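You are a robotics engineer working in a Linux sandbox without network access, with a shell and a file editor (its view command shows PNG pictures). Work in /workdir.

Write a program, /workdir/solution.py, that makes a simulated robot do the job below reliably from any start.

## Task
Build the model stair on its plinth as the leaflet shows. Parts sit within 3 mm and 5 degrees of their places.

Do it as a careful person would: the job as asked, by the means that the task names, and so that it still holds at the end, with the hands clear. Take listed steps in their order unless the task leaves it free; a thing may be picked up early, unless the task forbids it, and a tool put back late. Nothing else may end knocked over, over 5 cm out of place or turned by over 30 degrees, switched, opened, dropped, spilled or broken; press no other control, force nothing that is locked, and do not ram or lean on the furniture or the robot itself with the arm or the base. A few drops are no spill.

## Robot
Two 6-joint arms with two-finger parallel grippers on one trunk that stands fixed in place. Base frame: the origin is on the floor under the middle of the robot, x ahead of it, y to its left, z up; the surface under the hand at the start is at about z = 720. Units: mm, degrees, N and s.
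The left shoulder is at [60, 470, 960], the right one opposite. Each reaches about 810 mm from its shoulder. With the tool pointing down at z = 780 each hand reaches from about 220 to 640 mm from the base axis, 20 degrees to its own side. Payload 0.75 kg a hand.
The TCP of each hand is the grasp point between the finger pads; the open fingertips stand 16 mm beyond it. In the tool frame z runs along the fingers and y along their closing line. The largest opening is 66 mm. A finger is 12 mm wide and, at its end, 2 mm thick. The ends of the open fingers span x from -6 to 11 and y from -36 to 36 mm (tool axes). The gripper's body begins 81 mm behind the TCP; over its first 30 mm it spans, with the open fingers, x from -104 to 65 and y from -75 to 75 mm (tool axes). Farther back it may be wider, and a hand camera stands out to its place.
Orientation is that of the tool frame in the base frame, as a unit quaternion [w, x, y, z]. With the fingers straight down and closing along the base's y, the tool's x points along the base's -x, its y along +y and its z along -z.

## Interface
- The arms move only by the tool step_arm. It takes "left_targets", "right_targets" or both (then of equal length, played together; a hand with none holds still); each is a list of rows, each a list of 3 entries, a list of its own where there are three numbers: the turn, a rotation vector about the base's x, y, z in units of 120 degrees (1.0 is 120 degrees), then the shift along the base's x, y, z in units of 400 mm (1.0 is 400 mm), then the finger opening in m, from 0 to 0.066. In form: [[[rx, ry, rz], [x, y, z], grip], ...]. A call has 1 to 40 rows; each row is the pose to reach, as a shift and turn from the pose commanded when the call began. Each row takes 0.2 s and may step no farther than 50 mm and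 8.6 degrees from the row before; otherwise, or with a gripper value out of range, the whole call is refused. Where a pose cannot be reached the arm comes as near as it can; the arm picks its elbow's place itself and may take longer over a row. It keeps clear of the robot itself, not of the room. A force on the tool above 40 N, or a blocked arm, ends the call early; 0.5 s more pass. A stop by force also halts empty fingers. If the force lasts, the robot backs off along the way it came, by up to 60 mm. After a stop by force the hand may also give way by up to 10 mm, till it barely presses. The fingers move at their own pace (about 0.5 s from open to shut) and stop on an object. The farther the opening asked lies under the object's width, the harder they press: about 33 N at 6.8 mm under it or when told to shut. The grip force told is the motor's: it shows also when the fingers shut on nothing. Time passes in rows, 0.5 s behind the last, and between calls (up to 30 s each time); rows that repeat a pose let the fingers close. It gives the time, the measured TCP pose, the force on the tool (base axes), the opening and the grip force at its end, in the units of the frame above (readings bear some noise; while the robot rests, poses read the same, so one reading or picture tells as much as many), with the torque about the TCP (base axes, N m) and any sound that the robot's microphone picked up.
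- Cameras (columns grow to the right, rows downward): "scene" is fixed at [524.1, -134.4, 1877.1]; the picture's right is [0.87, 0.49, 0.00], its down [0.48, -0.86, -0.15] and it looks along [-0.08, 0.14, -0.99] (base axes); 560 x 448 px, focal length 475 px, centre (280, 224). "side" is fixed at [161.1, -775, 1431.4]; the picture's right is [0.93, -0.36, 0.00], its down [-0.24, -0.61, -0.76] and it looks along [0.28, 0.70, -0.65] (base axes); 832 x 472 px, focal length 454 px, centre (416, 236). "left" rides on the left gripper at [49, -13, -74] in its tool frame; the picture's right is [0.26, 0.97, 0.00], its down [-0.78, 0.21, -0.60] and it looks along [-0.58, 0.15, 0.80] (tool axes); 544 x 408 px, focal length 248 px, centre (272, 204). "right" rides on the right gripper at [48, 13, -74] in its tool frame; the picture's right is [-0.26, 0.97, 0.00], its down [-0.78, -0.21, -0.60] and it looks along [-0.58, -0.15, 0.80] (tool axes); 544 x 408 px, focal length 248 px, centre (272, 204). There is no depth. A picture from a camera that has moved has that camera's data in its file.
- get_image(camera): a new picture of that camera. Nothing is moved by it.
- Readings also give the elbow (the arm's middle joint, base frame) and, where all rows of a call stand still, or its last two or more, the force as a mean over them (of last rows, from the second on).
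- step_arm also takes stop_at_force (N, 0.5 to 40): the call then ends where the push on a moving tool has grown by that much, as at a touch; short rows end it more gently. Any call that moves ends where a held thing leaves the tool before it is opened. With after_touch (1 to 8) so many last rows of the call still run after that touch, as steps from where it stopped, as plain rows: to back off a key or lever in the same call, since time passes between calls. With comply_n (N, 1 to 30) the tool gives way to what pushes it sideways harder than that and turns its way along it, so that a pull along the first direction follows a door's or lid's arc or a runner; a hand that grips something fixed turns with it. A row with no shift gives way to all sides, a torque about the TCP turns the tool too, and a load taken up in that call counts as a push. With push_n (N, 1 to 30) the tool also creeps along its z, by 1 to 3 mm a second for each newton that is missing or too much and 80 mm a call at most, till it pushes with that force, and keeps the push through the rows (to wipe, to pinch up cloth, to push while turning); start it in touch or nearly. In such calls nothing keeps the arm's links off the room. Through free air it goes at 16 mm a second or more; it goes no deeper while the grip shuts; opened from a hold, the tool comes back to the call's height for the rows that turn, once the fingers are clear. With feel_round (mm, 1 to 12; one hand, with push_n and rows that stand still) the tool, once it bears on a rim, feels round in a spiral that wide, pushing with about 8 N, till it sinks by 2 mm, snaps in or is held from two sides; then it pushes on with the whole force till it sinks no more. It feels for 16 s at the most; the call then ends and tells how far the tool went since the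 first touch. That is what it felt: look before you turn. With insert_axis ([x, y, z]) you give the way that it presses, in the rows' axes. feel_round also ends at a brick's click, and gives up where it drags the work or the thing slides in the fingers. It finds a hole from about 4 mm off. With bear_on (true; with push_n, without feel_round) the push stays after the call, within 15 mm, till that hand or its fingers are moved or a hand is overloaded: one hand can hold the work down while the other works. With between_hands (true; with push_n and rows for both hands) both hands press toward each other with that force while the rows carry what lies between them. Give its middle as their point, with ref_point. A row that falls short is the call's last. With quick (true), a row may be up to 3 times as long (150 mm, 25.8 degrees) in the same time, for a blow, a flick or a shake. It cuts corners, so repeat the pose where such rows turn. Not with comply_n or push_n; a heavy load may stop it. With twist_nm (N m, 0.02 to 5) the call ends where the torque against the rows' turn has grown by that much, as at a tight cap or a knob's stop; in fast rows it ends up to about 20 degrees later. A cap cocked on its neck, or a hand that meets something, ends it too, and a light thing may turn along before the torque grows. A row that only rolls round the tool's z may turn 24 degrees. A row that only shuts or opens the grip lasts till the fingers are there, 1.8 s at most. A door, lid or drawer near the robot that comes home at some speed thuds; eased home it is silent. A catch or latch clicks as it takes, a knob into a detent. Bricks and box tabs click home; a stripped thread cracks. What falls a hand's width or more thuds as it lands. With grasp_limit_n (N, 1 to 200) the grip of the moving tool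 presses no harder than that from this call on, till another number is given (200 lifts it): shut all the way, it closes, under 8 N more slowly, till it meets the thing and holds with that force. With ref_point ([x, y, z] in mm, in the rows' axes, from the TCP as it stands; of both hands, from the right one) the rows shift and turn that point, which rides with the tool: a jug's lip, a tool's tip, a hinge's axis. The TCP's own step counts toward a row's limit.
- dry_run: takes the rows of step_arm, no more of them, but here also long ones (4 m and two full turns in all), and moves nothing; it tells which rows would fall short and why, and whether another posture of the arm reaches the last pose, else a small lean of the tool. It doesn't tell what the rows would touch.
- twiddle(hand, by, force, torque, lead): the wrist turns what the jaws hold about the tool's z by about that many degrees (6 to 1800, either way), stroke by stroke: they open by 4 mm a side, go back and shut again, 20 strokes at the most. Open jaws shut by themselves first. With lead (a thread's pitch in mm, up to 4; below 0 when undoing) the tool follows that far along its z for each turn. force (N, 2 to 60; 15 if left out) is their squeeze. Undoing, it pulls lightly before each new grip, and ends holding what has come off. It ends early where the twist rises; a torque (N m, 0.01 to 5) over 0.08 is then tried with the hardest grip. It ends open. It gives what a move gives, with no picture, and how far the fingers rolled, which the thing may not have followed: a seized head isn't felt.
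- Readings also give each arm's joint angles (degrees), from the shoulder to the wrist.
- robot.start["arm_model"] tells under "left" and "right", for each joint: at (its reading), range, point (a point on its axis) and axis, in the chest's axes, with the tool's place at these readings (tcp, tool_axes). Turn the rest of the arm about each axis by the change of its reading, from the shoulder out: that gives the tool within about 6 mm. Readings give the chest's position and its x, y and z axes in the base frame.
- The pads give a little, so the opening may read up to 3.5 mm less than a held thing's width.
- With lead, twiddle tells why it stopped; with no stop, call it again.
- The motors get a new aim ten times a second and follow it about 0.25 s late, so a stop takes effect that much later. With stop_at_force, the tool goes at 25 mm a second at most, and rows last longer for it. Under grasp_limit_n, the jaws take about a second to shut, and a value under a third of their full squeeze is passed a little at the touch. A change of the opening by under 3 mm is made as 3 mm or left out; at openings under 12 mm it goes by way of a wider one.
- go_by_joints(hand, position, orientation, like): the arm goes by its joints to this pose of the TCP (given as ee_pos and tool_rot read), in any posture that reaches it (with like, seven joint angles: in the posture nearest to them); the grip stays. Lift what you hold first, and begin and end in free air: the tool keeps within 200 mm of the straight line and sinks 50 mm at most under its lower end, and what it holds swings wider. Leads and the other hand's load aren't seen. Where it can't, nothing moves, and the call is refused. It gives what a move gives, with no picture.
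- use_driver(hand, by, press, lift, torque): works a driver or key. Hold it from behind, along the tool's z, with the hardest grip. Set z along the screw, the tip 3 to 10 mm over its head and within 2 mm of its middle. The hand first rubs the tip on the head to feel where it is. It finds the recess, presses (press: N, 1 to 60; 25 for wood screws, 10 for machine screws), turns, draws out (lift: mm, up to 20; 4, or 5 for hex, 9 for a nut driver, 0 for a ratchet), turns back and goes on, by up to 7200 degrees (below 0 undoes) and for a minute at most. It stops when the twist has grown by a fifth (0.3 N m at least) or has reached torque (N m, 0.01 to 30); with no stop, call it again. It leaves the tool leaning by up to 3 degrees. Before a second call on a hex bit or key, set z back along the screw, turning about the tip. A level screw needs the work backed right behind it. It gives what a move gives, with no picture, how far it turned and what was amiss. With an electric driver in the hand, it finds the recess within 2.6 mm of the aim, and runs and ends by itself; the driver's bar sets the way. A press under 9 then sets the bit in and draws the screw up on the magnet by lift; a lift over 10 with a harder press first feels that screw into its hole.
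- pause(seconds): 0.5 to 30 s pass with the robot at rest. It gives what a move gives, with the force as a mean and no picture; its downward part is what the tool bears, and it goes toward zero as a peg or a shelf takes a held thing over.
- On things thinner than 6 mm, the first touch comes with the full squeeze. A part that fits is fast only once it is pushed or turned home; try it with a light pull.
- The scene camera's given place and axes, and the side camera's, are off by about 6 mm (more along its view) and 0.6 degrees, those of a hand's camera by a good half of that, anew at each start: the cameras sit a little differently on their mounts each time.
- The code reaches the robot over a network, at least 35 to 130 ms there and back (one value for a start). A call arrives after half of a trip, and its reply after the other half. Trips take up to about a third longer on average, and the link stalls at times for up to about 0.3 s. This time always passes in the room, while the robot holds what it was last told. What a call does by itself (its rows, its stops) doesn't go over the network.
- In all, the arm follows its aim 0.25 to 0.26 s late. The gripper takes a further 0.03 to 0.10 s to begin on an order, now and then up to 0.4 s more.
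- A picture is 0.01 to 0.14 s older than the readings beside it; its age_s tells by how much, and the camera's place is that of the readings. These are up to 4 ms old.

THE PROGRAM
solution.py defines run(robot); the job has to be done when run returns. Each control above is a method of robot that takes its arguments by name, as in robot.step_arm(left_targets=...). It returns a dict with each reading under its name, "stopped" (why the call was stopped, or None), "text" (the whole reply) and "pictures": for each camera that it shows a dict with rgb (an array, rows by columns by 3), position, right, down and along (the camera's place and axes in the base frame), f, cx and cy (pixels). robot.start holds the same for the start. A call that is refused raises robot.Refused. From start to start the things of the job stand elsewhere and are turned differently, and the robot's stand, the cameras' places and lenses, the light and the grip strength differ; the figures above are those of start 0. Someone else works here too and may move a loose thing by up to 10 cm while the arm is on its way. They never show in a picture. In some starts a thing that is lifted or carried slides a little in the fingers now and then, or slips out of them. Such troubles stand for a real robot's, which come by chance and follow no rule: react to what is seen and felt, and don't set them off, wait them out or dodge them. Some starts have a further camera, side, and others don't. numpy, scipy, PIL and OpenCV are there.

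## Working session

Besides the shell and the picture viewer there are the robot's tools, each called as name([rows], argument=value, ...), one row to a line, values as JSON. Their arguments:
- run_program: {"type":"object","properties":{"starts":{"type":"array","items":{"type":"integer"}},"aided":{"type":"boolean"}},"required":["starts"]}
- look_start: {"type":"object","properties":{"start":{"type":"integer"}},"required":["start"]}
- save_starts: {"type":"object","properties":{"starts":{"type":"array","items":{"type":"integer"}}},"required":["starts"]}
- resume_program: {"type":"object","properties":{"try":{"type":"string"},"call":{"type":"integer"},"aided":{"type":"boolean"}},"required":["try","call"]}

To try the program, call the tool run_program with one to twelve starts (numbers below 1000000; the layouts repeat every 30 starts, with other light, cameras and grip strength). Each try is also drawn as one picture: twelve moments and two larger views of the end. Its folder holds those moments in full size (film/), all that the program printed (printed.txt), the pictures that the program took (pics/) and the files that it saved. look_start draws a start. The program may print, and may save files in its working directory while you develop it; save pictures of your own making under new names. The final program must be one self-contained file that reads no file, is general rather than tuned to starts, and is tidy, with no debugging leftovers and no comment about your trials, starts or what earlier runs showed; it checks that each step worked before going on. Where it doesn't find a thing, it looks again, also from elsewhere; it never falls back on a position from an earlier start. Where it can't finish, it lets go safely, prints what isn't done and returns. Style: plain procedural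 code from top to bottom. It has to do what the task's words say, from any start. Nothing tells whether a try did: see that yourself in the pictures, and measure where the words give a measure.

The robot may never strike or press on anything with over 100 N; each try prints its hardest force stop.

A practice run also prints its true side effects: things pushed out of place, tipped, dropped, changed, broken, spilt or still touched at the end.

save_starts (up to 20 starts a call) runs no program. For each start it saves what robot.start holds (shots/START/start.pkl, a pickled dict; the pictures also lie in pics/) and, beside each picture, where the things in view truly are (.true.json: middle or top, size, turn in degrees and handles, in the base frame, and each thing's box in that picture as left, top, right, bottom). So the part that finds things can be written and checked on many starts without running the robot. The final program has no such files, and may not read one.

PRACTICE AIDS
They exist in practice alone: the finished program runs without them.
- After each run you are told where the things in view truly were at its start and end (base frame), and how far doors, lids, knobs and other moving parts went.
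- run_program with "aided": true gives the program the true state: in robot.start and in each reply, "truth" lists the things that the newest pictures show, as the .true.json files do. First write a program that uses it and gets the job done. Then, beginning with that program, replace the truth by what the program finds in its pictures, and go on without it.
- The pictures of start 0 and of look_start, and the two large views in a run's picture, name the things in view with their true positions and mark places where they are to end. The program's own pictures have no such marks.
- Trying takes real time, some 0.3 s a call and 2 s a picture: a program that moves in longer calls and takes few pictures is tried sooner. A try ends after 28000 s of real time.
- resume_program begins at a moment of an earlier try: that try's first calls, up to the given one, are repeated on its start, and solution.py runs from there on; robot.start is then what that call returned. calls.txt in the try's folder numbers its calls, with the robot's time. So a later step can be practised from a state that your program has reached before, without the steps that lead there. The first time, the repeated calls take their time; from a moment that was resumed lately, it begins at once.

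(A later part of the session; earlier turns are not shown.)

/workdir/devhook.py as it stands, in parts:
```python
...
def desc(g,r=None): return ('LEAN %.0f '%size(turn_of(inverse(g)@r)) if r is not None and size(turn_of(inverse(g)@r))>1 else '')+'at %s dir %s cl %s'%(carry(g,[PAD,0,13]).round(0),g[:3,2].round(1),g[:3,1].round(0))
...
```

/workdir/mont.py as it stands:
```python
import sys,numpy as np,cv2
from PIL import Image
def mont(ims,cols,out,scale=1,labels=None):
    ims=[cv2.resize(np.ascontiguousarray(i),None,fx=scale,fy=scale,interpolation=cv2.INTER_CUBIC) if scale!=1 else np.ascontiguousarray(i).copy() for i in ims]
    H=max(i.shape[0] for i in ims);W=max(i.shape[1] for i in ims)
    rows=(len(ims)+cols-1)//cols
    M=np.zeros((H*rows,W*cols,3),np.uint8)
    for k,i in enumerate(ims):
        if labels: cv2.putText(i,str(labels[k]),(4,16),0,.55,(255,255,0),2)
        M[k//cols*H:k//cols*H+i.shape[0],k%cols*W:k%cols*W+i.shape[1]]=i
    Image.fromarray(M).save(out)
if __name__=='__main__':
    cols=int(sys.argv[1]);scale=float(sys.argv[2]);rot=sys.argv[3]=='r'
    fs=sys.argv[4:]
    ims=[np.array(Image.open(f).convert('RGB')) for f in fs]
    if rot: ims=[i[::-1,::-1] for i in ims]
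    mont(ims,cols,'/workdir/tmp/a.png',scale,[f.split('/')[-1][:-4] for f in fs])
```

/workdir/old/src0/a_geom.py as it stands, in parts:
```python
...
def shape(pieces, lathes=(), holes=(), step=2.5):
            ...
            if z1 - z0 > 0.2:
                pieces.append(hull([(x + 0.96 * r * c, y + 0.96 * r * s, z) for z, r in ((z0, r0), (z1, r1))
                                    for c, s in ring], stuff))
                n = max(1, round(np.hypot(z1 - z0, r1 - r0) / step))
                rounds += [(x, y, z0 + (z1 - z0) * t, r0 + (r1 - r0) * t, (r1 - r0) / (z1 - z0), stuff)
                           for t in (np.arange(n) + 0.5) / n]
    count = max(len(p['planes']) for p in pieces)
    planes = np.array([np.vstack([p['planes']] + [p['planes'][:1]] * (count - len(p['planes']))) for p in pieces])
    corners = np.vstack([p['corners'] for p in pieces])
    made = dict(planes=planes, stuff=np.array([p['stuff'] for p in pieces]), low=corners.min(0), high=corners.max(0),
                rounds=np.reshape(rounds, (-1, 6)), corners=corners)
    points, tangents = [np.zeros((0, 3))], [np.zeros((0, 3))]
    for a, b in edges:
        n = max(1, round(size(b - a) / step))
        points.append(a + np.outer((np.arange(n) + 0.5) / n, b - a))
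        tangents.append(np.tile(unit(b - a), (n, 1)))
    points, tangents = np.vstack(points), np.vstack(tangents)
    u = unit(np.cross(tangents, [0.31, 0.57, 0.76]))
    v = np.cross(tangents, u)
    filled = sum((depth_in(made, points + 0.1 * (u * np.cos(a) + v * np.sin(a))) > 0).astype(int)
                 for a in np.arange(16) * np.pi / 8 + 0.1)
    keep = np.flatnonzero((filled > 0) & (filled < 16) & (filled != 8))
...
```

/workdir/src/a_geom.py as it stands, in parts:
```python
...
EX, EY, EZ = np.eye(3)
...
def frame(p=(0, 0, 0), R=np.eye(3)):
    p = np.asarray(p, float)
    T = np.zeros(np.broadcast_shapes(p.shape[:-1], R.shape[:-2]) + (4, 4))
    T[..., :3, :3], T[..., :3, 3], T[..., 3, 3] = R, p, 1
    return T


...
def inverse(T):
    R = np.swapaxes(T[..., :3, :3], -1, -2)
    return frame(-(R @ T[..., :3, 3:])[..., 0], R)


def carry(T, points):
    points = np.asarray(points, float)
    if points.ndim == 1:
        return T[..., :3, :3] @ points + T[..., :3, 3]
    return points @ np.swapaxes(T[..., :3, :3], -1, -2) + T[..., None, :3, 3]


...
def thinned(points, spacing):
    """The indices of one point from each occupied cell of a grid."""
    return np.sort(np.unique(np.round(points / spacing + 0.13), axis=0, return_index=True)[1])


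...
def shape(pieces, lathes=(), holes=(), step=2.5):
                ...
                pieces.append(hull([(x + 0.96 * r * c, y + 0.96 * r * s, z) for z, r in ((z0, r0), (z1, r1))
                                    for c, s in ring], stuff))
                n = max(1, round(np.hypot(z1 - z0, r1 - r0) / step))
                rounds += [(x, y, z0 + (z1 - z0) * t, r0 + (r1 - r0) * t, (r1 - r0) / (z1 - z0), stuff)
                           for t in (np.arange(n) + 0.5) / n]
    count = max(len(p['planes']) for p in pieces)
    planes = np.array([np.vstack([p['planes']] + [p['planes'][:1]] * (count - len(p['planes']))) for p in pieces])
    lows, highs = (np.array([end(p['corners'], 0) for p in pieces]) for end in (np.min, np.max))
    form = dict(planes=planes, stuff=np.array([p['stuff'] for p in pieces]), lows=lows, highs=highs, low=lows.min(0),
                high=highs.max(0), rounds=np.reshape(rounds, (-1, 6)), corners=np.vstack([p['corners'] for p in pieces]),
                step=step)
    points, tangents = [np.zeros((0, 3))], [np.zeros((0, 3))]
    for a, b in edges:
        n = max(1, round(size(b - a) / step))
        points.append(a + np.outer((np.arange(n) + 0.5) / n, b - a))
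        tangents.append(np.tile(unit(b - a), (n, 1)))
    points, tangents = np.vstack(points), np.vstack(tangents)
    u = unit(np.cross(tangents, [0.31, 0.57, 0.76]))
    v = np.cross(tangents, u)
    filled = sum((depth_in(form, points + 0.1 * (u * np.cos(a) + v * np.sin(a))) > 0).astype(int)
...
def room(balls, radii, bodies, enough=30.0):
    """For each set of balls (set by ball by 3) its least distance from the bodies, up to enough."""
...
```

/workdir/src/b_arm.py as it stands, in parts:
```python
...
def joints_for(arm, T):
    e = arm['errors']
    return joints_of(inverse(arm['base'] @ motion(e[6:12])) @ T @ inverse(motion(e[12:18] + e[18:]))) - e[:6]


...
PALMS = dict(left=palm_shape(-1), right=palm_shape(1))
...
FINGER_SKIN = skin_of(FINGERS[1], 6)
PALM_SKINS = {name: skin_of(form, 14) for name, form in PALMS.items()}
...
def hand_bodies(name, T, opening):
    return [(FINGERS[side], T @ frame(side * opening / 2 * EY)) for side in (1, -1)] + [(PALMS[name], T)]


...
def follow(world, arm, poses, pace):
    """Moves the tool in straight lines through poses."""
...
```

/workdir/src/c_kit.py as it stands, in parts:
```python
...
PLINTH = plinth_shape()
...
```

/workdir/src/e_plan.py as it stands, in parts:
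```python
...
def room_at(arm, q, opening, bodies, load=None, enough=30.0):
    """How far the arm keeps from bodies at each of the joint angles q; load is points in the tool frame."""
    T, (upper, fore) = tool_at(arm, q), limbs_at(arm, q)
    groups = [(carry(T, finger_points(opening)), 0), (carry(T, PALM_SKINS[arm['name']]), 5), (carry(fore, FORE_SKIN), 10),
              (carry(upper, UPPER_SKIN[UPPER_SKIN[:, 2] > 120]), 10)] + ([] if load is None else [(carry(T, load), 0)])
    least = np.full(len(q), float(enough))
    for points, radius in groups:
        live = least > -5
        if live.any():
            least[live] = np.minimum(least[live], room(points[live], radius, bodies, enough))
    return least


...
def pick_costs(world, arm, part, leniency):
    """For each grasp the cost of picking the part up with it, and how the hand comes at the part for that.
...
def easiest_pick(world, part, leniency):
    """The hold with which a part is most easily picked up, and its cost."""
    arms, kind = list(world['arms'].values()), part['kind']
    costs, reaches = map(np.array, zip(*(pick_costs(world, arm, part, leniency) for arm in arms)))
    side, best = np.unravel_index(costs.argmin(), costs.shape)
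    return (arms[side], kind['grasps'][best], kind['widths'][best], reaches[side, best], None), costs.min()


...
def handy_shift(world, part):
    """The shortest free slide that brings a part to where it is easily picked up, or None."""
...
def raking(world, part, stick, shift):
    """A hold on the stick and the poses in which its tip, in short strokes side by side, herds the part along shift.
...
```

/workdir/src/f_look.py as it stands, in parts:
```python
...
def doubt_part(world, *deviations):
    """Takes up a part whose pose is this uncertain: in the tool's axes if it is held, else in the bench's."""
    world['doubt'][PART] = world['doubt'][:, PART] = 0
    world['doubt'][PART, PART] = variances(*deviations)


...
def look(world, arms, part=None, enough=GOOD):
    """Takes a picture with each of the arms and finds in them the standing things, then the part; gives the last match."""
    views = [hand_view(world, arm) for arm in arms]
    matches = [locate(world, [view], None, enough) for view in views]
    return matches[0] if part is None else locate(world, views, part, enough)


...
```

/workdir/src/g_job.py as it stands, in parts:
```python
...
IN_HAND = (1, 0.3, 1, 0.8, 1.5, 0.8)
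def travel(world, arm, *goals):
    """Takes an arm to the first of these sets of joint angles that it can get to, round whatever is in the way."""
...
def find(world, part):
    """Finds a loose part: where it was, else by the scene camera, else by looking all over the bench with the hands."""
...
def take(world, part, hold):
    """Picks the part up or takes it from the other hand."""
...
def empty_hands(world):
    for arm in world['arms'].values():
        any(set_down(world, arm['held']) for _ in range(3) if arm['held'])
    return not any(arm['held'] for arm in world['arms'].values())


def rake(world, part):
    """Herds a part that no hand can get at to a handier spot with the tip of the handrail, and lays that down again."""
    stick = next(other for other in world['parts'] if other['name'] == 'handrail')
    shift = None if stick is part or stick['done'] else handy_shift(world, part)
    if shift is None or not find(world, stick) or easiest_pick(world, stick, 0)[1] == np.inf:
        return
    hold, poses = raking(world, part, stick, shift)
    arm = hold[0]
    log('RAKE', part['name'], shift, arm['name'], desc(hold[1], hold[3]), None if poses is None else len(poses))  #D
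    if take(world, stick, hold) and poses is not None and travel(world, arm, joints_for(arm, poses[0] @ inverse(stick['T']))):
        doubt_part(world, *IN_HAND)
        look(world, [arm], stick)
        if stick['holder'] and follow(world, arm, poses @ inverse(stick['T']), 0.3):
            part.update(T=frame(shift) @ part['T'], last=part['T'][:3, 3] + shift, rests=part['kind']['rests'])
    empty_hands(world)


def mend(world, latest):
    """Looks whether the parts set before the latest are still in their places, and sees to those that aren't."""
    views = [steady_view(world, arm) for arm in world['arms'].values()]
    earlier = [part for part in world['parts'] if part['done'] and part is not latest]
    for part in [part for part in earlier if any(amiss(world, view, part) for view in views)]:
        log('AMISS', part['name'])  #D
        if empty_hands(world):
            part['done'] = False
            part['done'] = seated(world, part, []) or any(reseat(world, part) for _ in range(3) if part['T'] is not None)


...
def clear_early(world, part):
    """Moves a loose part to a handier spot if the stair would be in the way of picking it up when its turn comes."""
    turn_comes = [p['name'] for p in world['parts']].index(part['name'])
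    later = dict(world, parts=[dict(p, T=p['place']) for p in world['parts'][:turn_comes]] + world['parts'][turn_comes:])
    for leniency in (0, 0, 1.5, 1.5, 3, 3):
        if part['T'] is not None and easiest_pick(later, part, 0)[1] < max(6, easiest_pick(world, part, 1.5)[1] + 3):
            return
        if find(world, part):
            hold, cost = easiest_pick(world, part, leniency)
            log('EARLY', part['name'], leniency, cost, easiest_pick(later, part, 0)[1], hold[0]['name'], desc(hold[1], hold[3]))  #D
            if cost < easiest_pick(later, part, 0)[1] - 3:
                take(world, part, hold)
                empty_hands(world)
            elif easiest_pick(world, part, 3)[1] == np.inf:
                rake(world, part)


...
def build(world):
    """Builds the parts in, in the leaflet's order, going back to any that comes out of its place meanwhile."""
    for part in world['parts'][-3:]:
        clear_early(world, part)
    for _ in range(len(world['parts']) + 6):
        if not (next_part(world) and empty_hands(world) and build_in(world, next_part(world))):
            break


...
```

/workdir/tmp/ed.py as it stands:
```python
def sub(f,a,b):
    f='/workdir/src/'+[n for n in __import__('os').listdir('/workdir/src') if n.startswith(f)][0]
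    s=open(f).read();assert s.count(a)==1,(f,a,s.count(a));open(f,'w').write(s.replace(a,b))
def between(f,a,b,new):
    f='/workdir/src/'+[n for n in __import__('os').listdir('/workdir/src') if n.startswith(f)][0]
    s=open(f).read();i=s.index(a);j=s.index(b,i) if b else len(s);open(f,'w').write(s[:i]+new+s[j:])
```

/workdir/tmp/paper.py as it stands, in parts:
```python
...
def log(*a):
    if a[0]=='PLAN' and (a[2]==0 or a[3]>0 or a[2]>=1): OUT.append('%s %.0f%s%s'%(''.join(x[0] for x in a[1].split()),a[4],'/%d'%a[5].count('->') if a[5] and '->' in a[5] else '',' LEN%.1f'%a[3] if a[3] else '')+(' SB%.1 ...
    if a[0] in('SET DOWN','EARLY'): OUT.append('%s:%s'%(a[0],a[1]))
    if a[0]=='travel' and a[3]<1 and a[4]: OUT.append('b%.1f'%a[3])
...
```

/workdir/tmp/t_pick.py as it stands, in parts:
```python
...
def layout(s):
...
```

run_program(starts=[40,70])

```text
start 40: the program ran to its end; ended at 398 s after 133 calls; force stops 6, the hardest at 50 N; side effects: none; picture: runs/043_start40/film.png
truly, at the start (base frame, mm): plain string middle [565.0, -360.0, 790.0], turned -90.0 degrees; bored string middle [625.0, -360.0, 790.0], turned -90.0 degrees; riser middle [565.0, 272.0, 739.0], turned -90.0 degrees; tread middle [388.0, 333.0, 732.0], turned -90.0 degrees; spindle middle [455.0, -285.0, 786.0], turned -90.0 degrees; riser middle [565.0, 234.0, 739.0], turned -90.0 degrees; tread middle [404.0, 259.0, 732.0], turned -95.0 degrees; spindle middle [455.0, -325.0, 786.0], turned -90.0 degrees; riser middle [565.0, 196.0, 739.0], turned -90.0 degrees; tread middle [395.0, 180.0, 732.0], turned -87.0 degrees; spindle middle [455.0, -365.0, 786.0], turned -90.0 degrees; riser middle [565.0, 158.0, 739.0], turned -90.0 degrees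; tread middle [393.0, 95.0, 732.0], turned -90.0 degrees; spindle middle [455.0, -405.0, 786.0], turned -90.0 degrees; handrail middle [512.0, -361.0, 728.0], turned 88.0 degrees; short newel post middle [407.0, -480.0, 804.0], turned -90.0 degrees
truly, at the end (base frame, mm): plain string middle [565.0, -360.0, 790.0], turned -90.0 degrees; bored string middle [625.0, -360.0, 790.0], turned -90.0 degrees; riser middle [565.0, 272.0, 739.0], turned -90.0 degrees; tread middle [388.0, 333.0, 732.0], turned -90.0 degrees; spindle middle [455.0, -285.0, 786.0], turned -81.0 degrees; riser middle [565.0, 234.0, 739.0], turned -90.0 degrees; tread middle [404.0, 259.0, 732.0], turned -95.0 degrees; spindle middle [455.0, -325.0, 786.0], turned -90.0 degrees; riser middle [565.0, 196.0, 739.0], turned -90.0 degrees; tread middle [395.0, 180.0, 732.0], turned -87.0 degrees; spindle middle [455.0, -365.0, 786.0], turned -90.0 degrees; riser middle [565.0, 158.0, 739.0], turned -90.0 degrees; tread middle [393.0, 95.0, 732.0], turned -90.0 degrees; spindle middle [455.0, -405.0, 786.0], turned -90.0 degrees; handrail middle [512.0, -361.0, 728.0], turned 88.0 degrees; short newel post middle [407.0, -480.0, 804.0], turned -90.0 degrees

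start 70: the program ran to its end; ended at 428 s after 126 calls; force stops 5, the hardest at 52 N; side effects: none; picture: runs/043_start70/film.png
truly, at the start (base frame, mm): plain string middle [565.0, -360.0, 790.0], turned -90.0 degrees; bored string middle [625.0, -360.0, 790.0], turned -90.0 degrees; riser middle [565.0, 272.0, 739.0], turned -90.0 degrees; tread middle [388.0, 333.0, 732.0], turned -90.0 degrees; spindle middle [455.0, -285.0, 786.0], turned -90.0 degrees; riser middle [565.0, 234.0, 739.0], turned -90.0 degrees; tread middle [404.0, 259.0, 732.0], turned -95.0 degrees; spindle middle [455.0, -325.0, 786.0], turned -90.0 degrees; riser middle [565.0, 196.0, 739.0], turned -90.0 degrees; tread middle [395.0, 180.0, 732.0], turned -87.0 degrees; spindle middle [455.0, -365.0, 786.0], turned -90.0 degrees; riser middle [565.0, 158.0, 739.0], turned -90.0 degrees; tread middle [393.0, 95.0, 732.0], turned -90.0 degrees; spindle middle [455.0, -405.0, 786.0], turned -90.0 degrees; handrail middle [512.0, -361.0, 728.0], turned 88.0 degrees; short newel post middle [407.0, -480.0, 804.0], turned -90.0 degrees
truly, at the end (base frame, mm): plain string middle [565.0, -360.0, 790.0], turned -90.0 degrees; bored string middle [625.0, -360.0, 790.0], turned -90.0 degrees; riser middle [565.0, 272.0, 739.0], turned -90.0 degrees; tread middle [388.0, 333.0, 732.0], turned -90.0 degrees; spindle middle [455.0, -285.0, 786.0], turned -80.0 degrees; riser middle [565.0, 234.0, 739.0], turned -90.0 degrees; tread middle [404.0, 259.0, 732.0], turned -95.0 degrees; spindle middle [455.0, -325.0, 786.0], turned -90.0 degrees; riser middle [565.0, 196.0, 739.0], turned -90.0 degrees; tread middle [395.0, 180.0, 732.0], turned -87.0 degrees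; spindle middle [455.0, -365.0, 786.0], turned -90.0 degrees; riser middle [565.0, 158.0, 739.0], turned -90.0 degrees; tread middle [393.0, 95.0, 732.0], turned -90.0 degrees; spindle middle [455.0, -405.0, 786.0], turned -90.0 degrees; handrail middle [512.0, -361.0, 728.0], turned 88.0 degrees; short newel post middle [407.0, -480.0, 804.0], turned -90.0 degrees
```

```bash
cd /workdir && sed -n '/EARLY/,$p' runs/043_start40/log.txt | cut -c1-170 | head -50
```

```text
[29 105|46] EARLY lower cap 0 inf inf left at [-8.  0.  5.] dir [0. 0. 1.] cl [0. 1. 0.]
[29 105|48] travel right [15. 24. 94. -1. 60.  8.] 1 1
[31 115|51]    #14 right None n 404 q 0.76 x [-0.09 -0.27  0.3  -0.04  0.05 -0.05] sd [0.11 0.26 0.22 0.15 0.17 0.07]
[31 115|56] inspect V2 handrail [0.55 0.43 0.31 0.3  0.2  0.19] [ -0.  -0. 178.] [ -53. -310.    8.] TRUE None
[31 115|56]    #15 right handrail n 500 q 0.84 x [ 0.15 -0.06  0.07  0.05 -0.01  0.04] sd [0.19 0.69 0.43 0.47 0.47 0.19]
[31 115|56] RAKE lower cap [   0. -140.    0.] right at [  0. -69.   6.] dir [ 0.   0.2 -1. ] cl [-1.  0.  0.] 158
[32 122|58] travel right [ 25.  44.  77. -10.  66. 121.] 1 2
[34 128|60]    #16 right None n 247 q 0.76 x [-0.13 -0.18  0.12 -0.02  0.02  0.02] sd [0.13 0.15 0.25 0.12 0.18 0.09]
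[34 128|60]    #17 right handrail n 409 q 0.72 x [-0.01  0.11  0.46  0.18 -0.43 -0.24] sd [0.1  0.38 0.43 0.31 0.44 0.08]
[38 133|63]    #18 right None n 234 q 0.72 x [ 0.12 -0.13 -0.18  0.03 -0.    0.01] sd [0.12 0.12 0.2  0.1  0.16 0.08]
[38 133|63]    #19 right handrail n 434 q 0.72 x [ 0.04  0.11  0.28  0.03 -0.17 -0.03] sd [0.1  0.23 0.37 0.24 0.38 0.07]
[39 135|63] STOPPED right stopped in row 6 (right hand): the force on the tool passed its limit at 43 N (the readings are from after the stop); the commanded pose is now 
[40 136|63] aim set right [ 24.24  44.23  77.97 -10.63  61.29 120.7 ] [-0.05  0.01  0.09 -0.06  0.02 -0.19]
[41 138|65] travel right [  13.   64.   41.   44.   62. -129.] 1 2
[45 151|69]    wider None 0.65 0.65 [-0.24  0.86  0.09  0.06 -0.11  0.02]
[45 151|69]    #20 right None n 475 q 0.64 x [-0.19  0.84  0.06  0.05 -0.05  0.01] sd [0.17 0.14 0.14 0.12 0.13 0.1 ]
[45 151|71] inspect V3 lower cap [0.42 0.42 0.41 0.38 0.38 0.38] [ -0.  -0. 119.] [120. -62.  16.] TRUE None
[45 151|71]    #21 right lower cap n 116 q 0.81 x [ 0.01  0.03 -0.03 -0.04 -0.04 -0.04] sd [0.26 0.8  0.47 0.5  0.48 1.28]
[45 151|71] EARLY lower cap 0 inf inf left at [-8.  0.  5.] dir [0. 0. 1.] cl [0. 1. 0.]
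[45 151|73] travel right [  28.   35.   82.  -24.   72. -144.] 1 2
[47 160|76]    #22 right None n 356 q 0.82 x [ 0.11  0.08  0.26 -0.05  0.03 -0.05] sd [0.11 0.17 0.27 0.11 0.14 0.06]
[47 160|80] inspect V4 handrail [0.57 0.57 0.57 0.4  0.39 0.24] [  0.  -1. 178.] [ -53. -311.    9.] TRUE None
[47 160|81]    #23 right handrail n 537 q 0.83 x [-0.05 -0.08  0.13  0.05  0.05 -0.04] sd [0.12 0.55 0.49 0.42 0.45 0.1 ]
[47 160|81] RAKE lower cap [   0. -140.    0.] right at [  0. -69.   6.] dir [ 0.   0.2 -1. ] cl [-1.  0.  0.] 158
[48 167|83] travel right [ 25.  44.  77. -10.  66. 121.] 1 2
[51 179|86]    #24 right None n 242 q 0.76 x [-0.21 -0.08  0.18  0.01  0.01 -0.03] sd [0.13 0.14 0.25 0.11 0.16 0.09]
[51 179|86]    #25 right handrail n 413 q 0.73 x [ 0.06  0.42  0.37  0.14 -0.48 -0.07] sd [0.1  0.34 0.43 0.3  0.44 0.08]
[55 184|89]    #26 right None n 234 q 0.74 x [ 0.1  -0.16 -0.1   0.02  0.01  0.01] sd [0.11 0.11 0.19 0.09 0.15 0.07]
[55 184|89]    #27 right handrail n 437 q 0.69 x [ 0.06  0.26  0.23  0.05 -0.13 -0.02] sd [0.09 0.23 0.36 0.23 0.38 0.07]
[59 191|91] STOPPED right stopped in row 6 (right hand): the force on the tool passed its limit at 49 N (the readings are from after the stop); the commanded pose is now 
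[60 192|92] aim set right [ 24.03  44.92  78.16 -10.16  60.3  120.55] [-0.03 -0.09  0.2  -0.18 -0.26  0.09]
[61 195|93] travel right [ 42.  63.  32. -29.  66. 149.] 1 2
[64 203|96]    #28 right None n 432 q 0.73 x [ 0.14  0.04 -0.19 -0.05 -0.09 -0.03] sd [0.1  0.34 0.18 0.12 0.1  0.1 ]
[64 203|98] inspect V5 lower cap [0.64 0.63 0.62 0.62 0.61 0.61] [ -0.   0. 120.] [120. -64.  17.] TRUE None
[64 203|98]    #29 right lower cap n 121 q 0.81 x [-0.01 -0.01 -0.01 -0.03 -0.03 -0.04] sd [0.39 0.37 0.56 0.5  0.5  1.11]
[64 203|99] EARLY lower cap 1.5 inf inf left at [-8.  0.  5.] dir [0. 0. 1.] cl [0. 1. 0.]
[64 203|101] travel right [20. 28. 90. -9. 64. 21.] 1 2
[66 214|104]    #30 right None n 352 q 0.78 x [-0.14 -0.32  0.02 -0.03 -0.01 -0.04] sd [0.11 0.21 0.2  0.12 0.14 0.07]
[66 214|109] inspect V6 handrail [0.5  0.5  0.49 0.28 0.28 0.15] [ -0.  -0. 178.] [ -53. -310.    8.] TRUE None
[66 214|109]    #31 right handrail n 517 q 0.84 x [ 0.06 -0.13  0.15  0.07 -0.04  0.03] sd [0.2  0.62 0.45 0.45 0.46 0.18]
[66 214|110] RAKE lower cap [   0. -140.    0.] right at [  0. -69.   6.] dir [ 0.   0.2 -1. ] cl [-1.  0.  0.] 158
[67 221|112] travel right [ 25.  43.  77. -10.  66. 121.] 1 2
[69 226|114]    #32 right None n 241 q 0.77 x [-0.15  0.13  0.15  0.02  0.03  0.01] sd [0.12 0.14 0.24 0.11 0.15 0.08]
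[69 226|115]    #33 right handrail n 366 q 0.74 x [ 0.03  0.29  0.39  0.18 -0.08 -0.27] sd [0.1  0.35 0.42 0.31 0.43 0.08]
[73 232|117]    #34 right None n 235 q 0.74 x [ 0.22 -0.27 -0.01  0.02  0.    0.  ] sd [0.12 0.12 0.2  0.09 0.14 0.07]
[73 232|117]    #35 right handrail n 444 q 0.74 x [ 0.12  0.09  0.24 -0.03 -0.14 -0.03] sd [0.1  0.23 0.37 0.24 0.38 0.07]
[76 237|119] STOPPED right stopped in row 7 (right hand): the force on the tool passed its limit at 40 N (the readings are from after the stop); the commanded pose is now
[77 238|119] aim set right [ 24.16  44.3   77.78 -10.52  61.08 120.73] [-0.05 -0.13  0.32 -0.08 -0.23 -0.13]
[78 241|121] travel right [  18.   56.   46.   27.   58. -141.] 1 2
[82 253|125]    wider None 0.62 0.62 [-0.01  0.12  0.23  0.17  0.07 -0.04]
```

View /workdir/runs/043_start40/film.png

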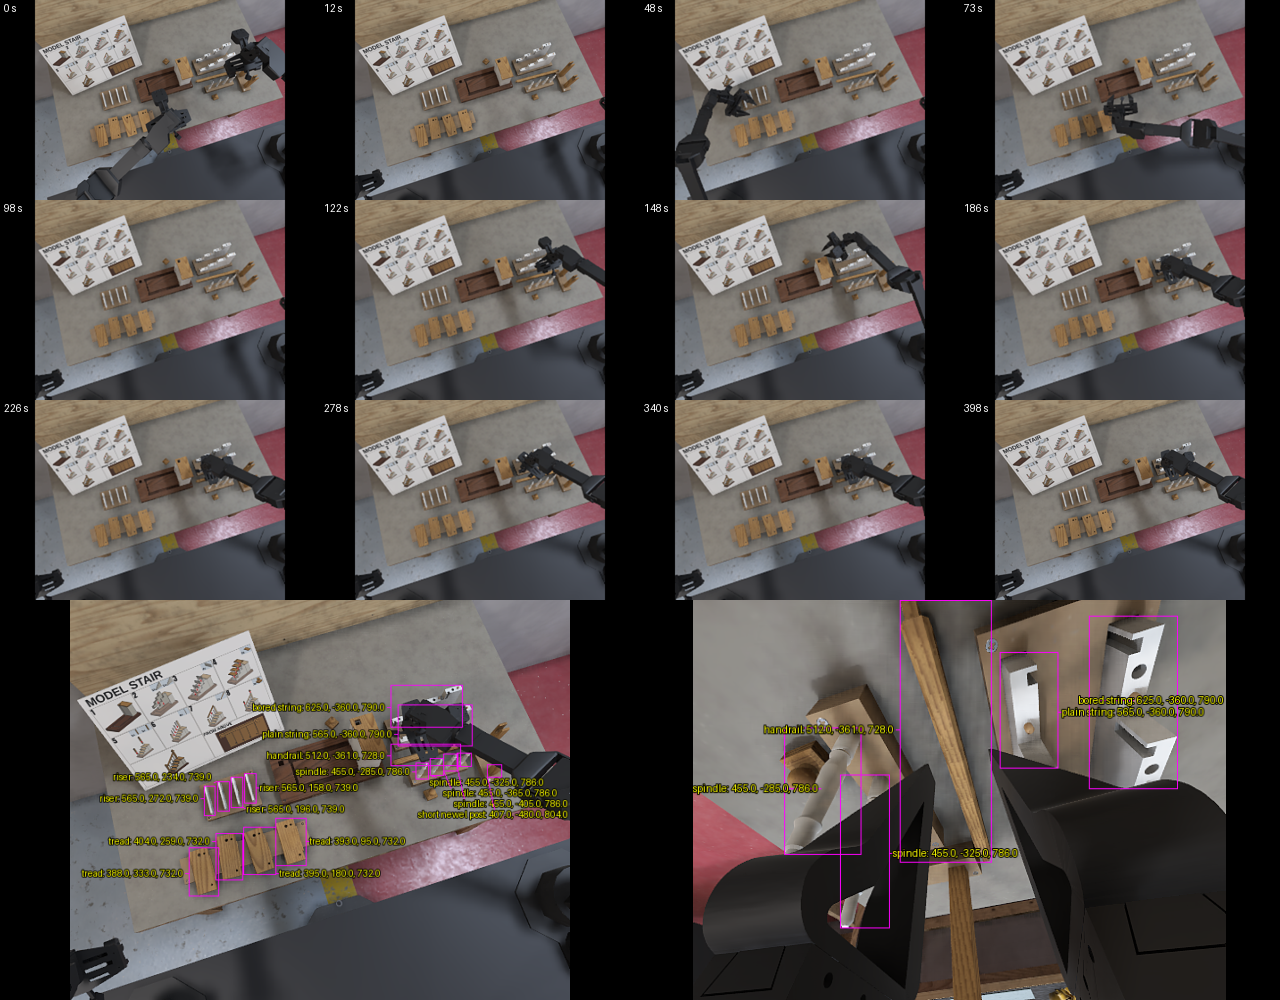

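```bash
cd /workdir && cat > tmp/t_pk.py <<'E'
import sys;sys.path.insert(0,'/workdir');sys.path.insert(0,'/workdir/tmp')
import t_pick,time
from dev import *
w=t_pick.layout(10);st=w['parts'][16];k=st['kind']
for a in w['arms'].values(): a.update(held=None,width=66,opening=66)
a=w['arms']['right'];c,r=pick_costs(w,a,st,1);b=c.argmin();T=st['T']@r[b];print(c[b],desc(k['grasps'][b]),len(PALM_SKINS['right']),len(FINGER_SKIN))
for p in w['parts']:
    if p['T'] is not None and p is not st:
        pts=carry(p['T'],p['kind']['form']['corners'])
        d=[room(pts[None],0,[body],30)[0].round(1) for body in hand_bodies('right',T,25)]
        if min(d)<20: print(p['name'],d)
E
OMP_NUM_THREADS=1 python3 tmp/t_pk.py
```

```text
3.3593926752505836 at [  0. -69.   6.] dir [ 0.   0.2 -1. ] cl [-1.  0.  0.] 242 194
plain string [np.float64(4.6), np.float64(30.0), np.float64(26.2)]
spindle 1 [np.float64(30.0), np.float64(14.2), np.float64(-13.0)]
spindle 2 [np.float64(30.0), np.float64(14.9), np.float64(9.9)]
```

```bash
cd /workdir && python3 - <<'E'
import sys; sys.path.insert(0,'/workdir/tmp')
from ed import *
sub('a','''    form = dict(planes=planes, stuff=np.array([p['stuff'] for p in pieces]), lows=lows, highs=highs, low=lows.min(0),
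                high=highs.max(0), rounds=np.reshape(rounds, (-1, 6)), corners=np.vstack([p['corners'] for p in pieces]),
                step=step)
''','''    corners = np.vstack([p['corners'] for p in pieces])
    peaks = corners[ConvexHull(corners).vertices]
    form = dict(planes=planes, stuff=np.array([p['stuff'] for p in pieces]), lows=lows, highs=highs, low=lows.min(0),
                high=highs.max(0), rounds=np.reshape(rounds, (-1, 6)), corners=corners, peaks=peaks[thinned(peaks, 10)],
                step=step)
''')
sub('e','''    least = np.full(len(q), float(enough))
    for points, radius in groups:
        live = least > -5
        if live.any():
            least[live] = np.minimum(least[live], room(points[live], radius, bodies, enough))
    return least
''','''    peaks = np.vstack([carry(pose, form['peaks']) for form, pose in bodies])
    peaks = peaks[(cdist(peaks, carry(T, -130 * EZ)) < 130 + enough).any(1) & (peaks[:, 2] > 30)]
    least = np.full(len(q), float(enough))
    for points, radius in groups:
        live = least > -5
        if live.any():
            least[live] = np.minimum(least[live], room(points[live], radius, bodies, enough))
    live = least > -5
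    if live.any() and len(peaks):
        palm = [(PALMS[arm['name']], np.eye(4))]
        least[live] = np.minimum(least[live], room(carry(inverse(T[live]), peaks), 3, palm, enough))
    return least
''')
E
cat > tmp/t_pk2.py <<'E'
import sys;sys.path.insert(0,'/workdir');sys.path.insert(0,'/workdir/tmp')
import t_pick,time
from dev import *
for p in t_pick.PARTS: print(p['name'],len(p['kind']['form']['peaks']),end='; ')
print(len(PLINTH['peaks']))
E
OMP_NUM_THREADS=1 python3 tmp/t_pk2.py; OMP_NUM_THREADS=1 python3 tmp/t_pk.py; cat tmp/paper.py; cat dev.py
```

```text
plain string 12; bored string 12; riser 1 4; riser 2 4; riser 3 4; riser 4 4; tread 1 12; tread 2 12; tread 3 12; tread 4 12; short post 12; tall post 12; spindle 1 17; spindle 2 17; spindle 3 17; spindle 4 17; handrail 20; lower cap 14; upper cap 14; 12
inf at [   0. -109.    8.] dir [0. 0. 1.] cl [1. 0. 0.] 242 194
# paper.py layouts... : the whole job with a perfect arm and perfect sight; reports planning troubles
import sys;sys.path.insert(0,'/workdir');sys.path.insert(0,'/workdir/tmp')
import dev,t_pick,json,time
from dev import *
G=dev.__dict__;OUT=[];W={}
def drive(w,a,path,pace): a['q']=np.array(path[-1]);return True
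def set_fingers(w,a,o): a['opening']=o;a['width']=o or W['w']-0.8
_pinch=G['pinch']
def pinch(w,p,a,g,width,r): W['w']=width;return _pinch(w,p,a,g,width,r)
_travel=G['travel']
def travel(w,a,*goals):
    ok=_travel(w,a,*goals)
    if not ok: OUT.append('NOROUTE(%s,%d)'%(sys._getframe(1).f_code.co_name,len(goals)))
    return ok
def log(*a):
    if a[0]=='PLAN' and (a[2]==0 or a[3]>0 or a[2]>=1): OUT.append('%s %.0f%s%s'%(''.join(x[0] for x in a[1].split()),a[4],'/%d'%a[5].count('->') if a[5] and '->' in a[5] else '',' LEN%.1f'%a[3] if a[3] else '')+(' SB%.1f'%a[2] if a[2] else ''))
    if a[0] in('SET DOWN','EARLY'): OUT.append('%s:%s'%(a[0],a[1]))
    if a[0]=='travel' and a[3]<1 and a[4]: OUT.append('b%.1f'%a[3])
def short_of(w,p,eyes,goal,enough): return carry(pose_of(w,p)-goal,p['kind']['feet'])*(1,1,1)
def find(w,p):
    if p['T'] is not None and p['T'][2,2]<0.99: p['T']=draped(w,p,p['T'])
    return p['T'] is not None
G.update(drive=drive,set_fingers=set_fingers,pinch=pinch,travel=travel,log=log,look=lambda *a:0.8,locate=lambda *a:0.8,short_of=short_of,find=find,mend=lambda *a:None,learn=lambda *a:None,
  watch_post=lambda w,p,a,b:[PARK],build_in=G['_build_in'])
for s in map(int,sys.argv[1:]):
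    t=time.time();w=t_pick.layout(s);OUT.clear();G['CHANCE']=np.random.default_rng()
    d=[load_shot(r,3)['poses'] for r in []]
    for p,T in zip(w['parts'][17:],((-228,-47,0),(-197,-262,0))): p['T']=frame(T)
    for a in w['arms'].values(): a.update(held=None,width=66,opening=66)
    for p in w['parts'][16:17]: G['clear_early'](w,p)
    for p in w['parts'][:17]:
        if not G['build_in'](w,p): OUT.append('FAILED '+p['name']);break
    print(s,w['base'][:2,3].round(),'%.0fs'%(time.time()-t),' | '.join(OUT),flush=True)
import sys,pickle,glob,time
sys.path.insert(0,'/workdir')
from mont import mont
RESUME=None;LAST=99;DROP=[]
for _f in sorted(glob.glob('/workdir/src/*.py'))+['/workdir/devhook.py']: exec(compile(open(_f).read(),_f,'exec'),globals())
DEV['save']=False
def load_shot(run,n):
    d=pickle.load(open(glob.glob('/workdir/runs/%s*/dbg/%d.pkl'%(run,n))[0],'rb'))
    v=view_of(dict(rgb=cv2.imdecode(d['png'],1),f=d['f'],cx=d['centre'][0]+.5,cy=d['centre'][1]+.5),d['T'])
    d['view']=v;d['edges']={k:(x.astype(float) if x.dtype==np.float32 else x) for k,x in d['edges'].items()};d['edges']['view']=v
    return d
def world_at(run,d,tag=None):
    """world as at a shot (arms at their believed tool poses)"""
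    world=dict(parts=parts_list(),fixed=[(f,np.eye(4)) for f in [PLINTH]+RACKS])
    load_state(world,sorted(glob.glob('/workdir/runs/%s*/st/%s.pkl'%(run,tag or '*')))[0])
    P=d['poses']
    for n,a in world['arms'].items():
        a['width']=P[n][1];a['q']=joints_for(a,P[n][0]);a['held']=None
    for p in world['parts']:
        p['T']=None
        if p['name'] in P:
            T,p['done'],p['holder']=P[p['name']]
            p['T']=T if not p['holder'] else inverse(P[p['holder']][0])@T
            if p['holder']: world['arms'][p['holder']]['held']=p
    return world
```

```bash
cd /workdir && python3 - <<'E'
import sys; sys.path.insert(0,'/workdir/tmp')
from ed import *
between('g','def rake(world, part):','def mend(world, latest):','''def rake(world, part):
    """Herds a part that no hand can get at to a handier spot with the tip of the handrail; tells whether it could try."""
    stick = next(other for other in world['parts'] if other['name'] == 'handrail')
    shift = None if stick is part or stick['done'] else handy_shift(world, part)
    if shift is None or not find(world, stick) or easiest_pick(world, stick, 0)[1] == np.inf:
        return False
    hold, poses = raking(world, part, stick, shift)
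    arm = hold[0]
    log('RAKE', part['name'], shift, arm['name'], desc(hold[1], hold[3]), None if poses is None else len(poses))  #D
    if take(world, stick, hold) and poses is not None and travel(world, arm, joints_for(arm, poses[0] @ inverse(stick['T']))):
        doubt_part(world, *IN_HAND)
        look(world, [arm], stick)
        if stick['holder'] and follow(world, arm, poses @ inverse(stick['T']), 0.3):
            part.update(T=frame(shift) @ part['T'], last=part['T'][:3, 3] + shift, rests=part['kind']['rests'])
    return empty_hands(world)


''')
sub('g','''            elif easiest_pick(world, part, 3)[1] == np.inf:
                rake(world, part)
''','''            elif easiest_pick(world, part, 3)[1] == np.inf and not rake(world, part):
                return
''')
sub('g','''    for part in world['parts'][-3:]:
        clear_early(world, part)
    for _ in range(len(world['parts']) + 6):
''','''    for turn_now in range(len(world['parts']) + 6):
        for part in world['parts'][-3:] if turn_now in (0, 2) else ():
            clear_early(world, part)
''')
E
grep -n "def mend" src/g_job.py; (OMP_NUM_THREADS=1 python3 tmp/paper.py 0 2 3 4 5 6 7 > tmp/p1.txt 2>&1 &  OMP_NUM_THREADS=1 python3 tmp/paper.py 8 14 16 17 20 22 10 > tmp/p2.txt 2>&1; wait); cat tmp/p1.txt tmp/p2.txt
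```

```text
361:def mend(world, latest):
Still running in the background as job /tmp/bash_jobs.1000/c5c827e0c113 (pid 13828).
```

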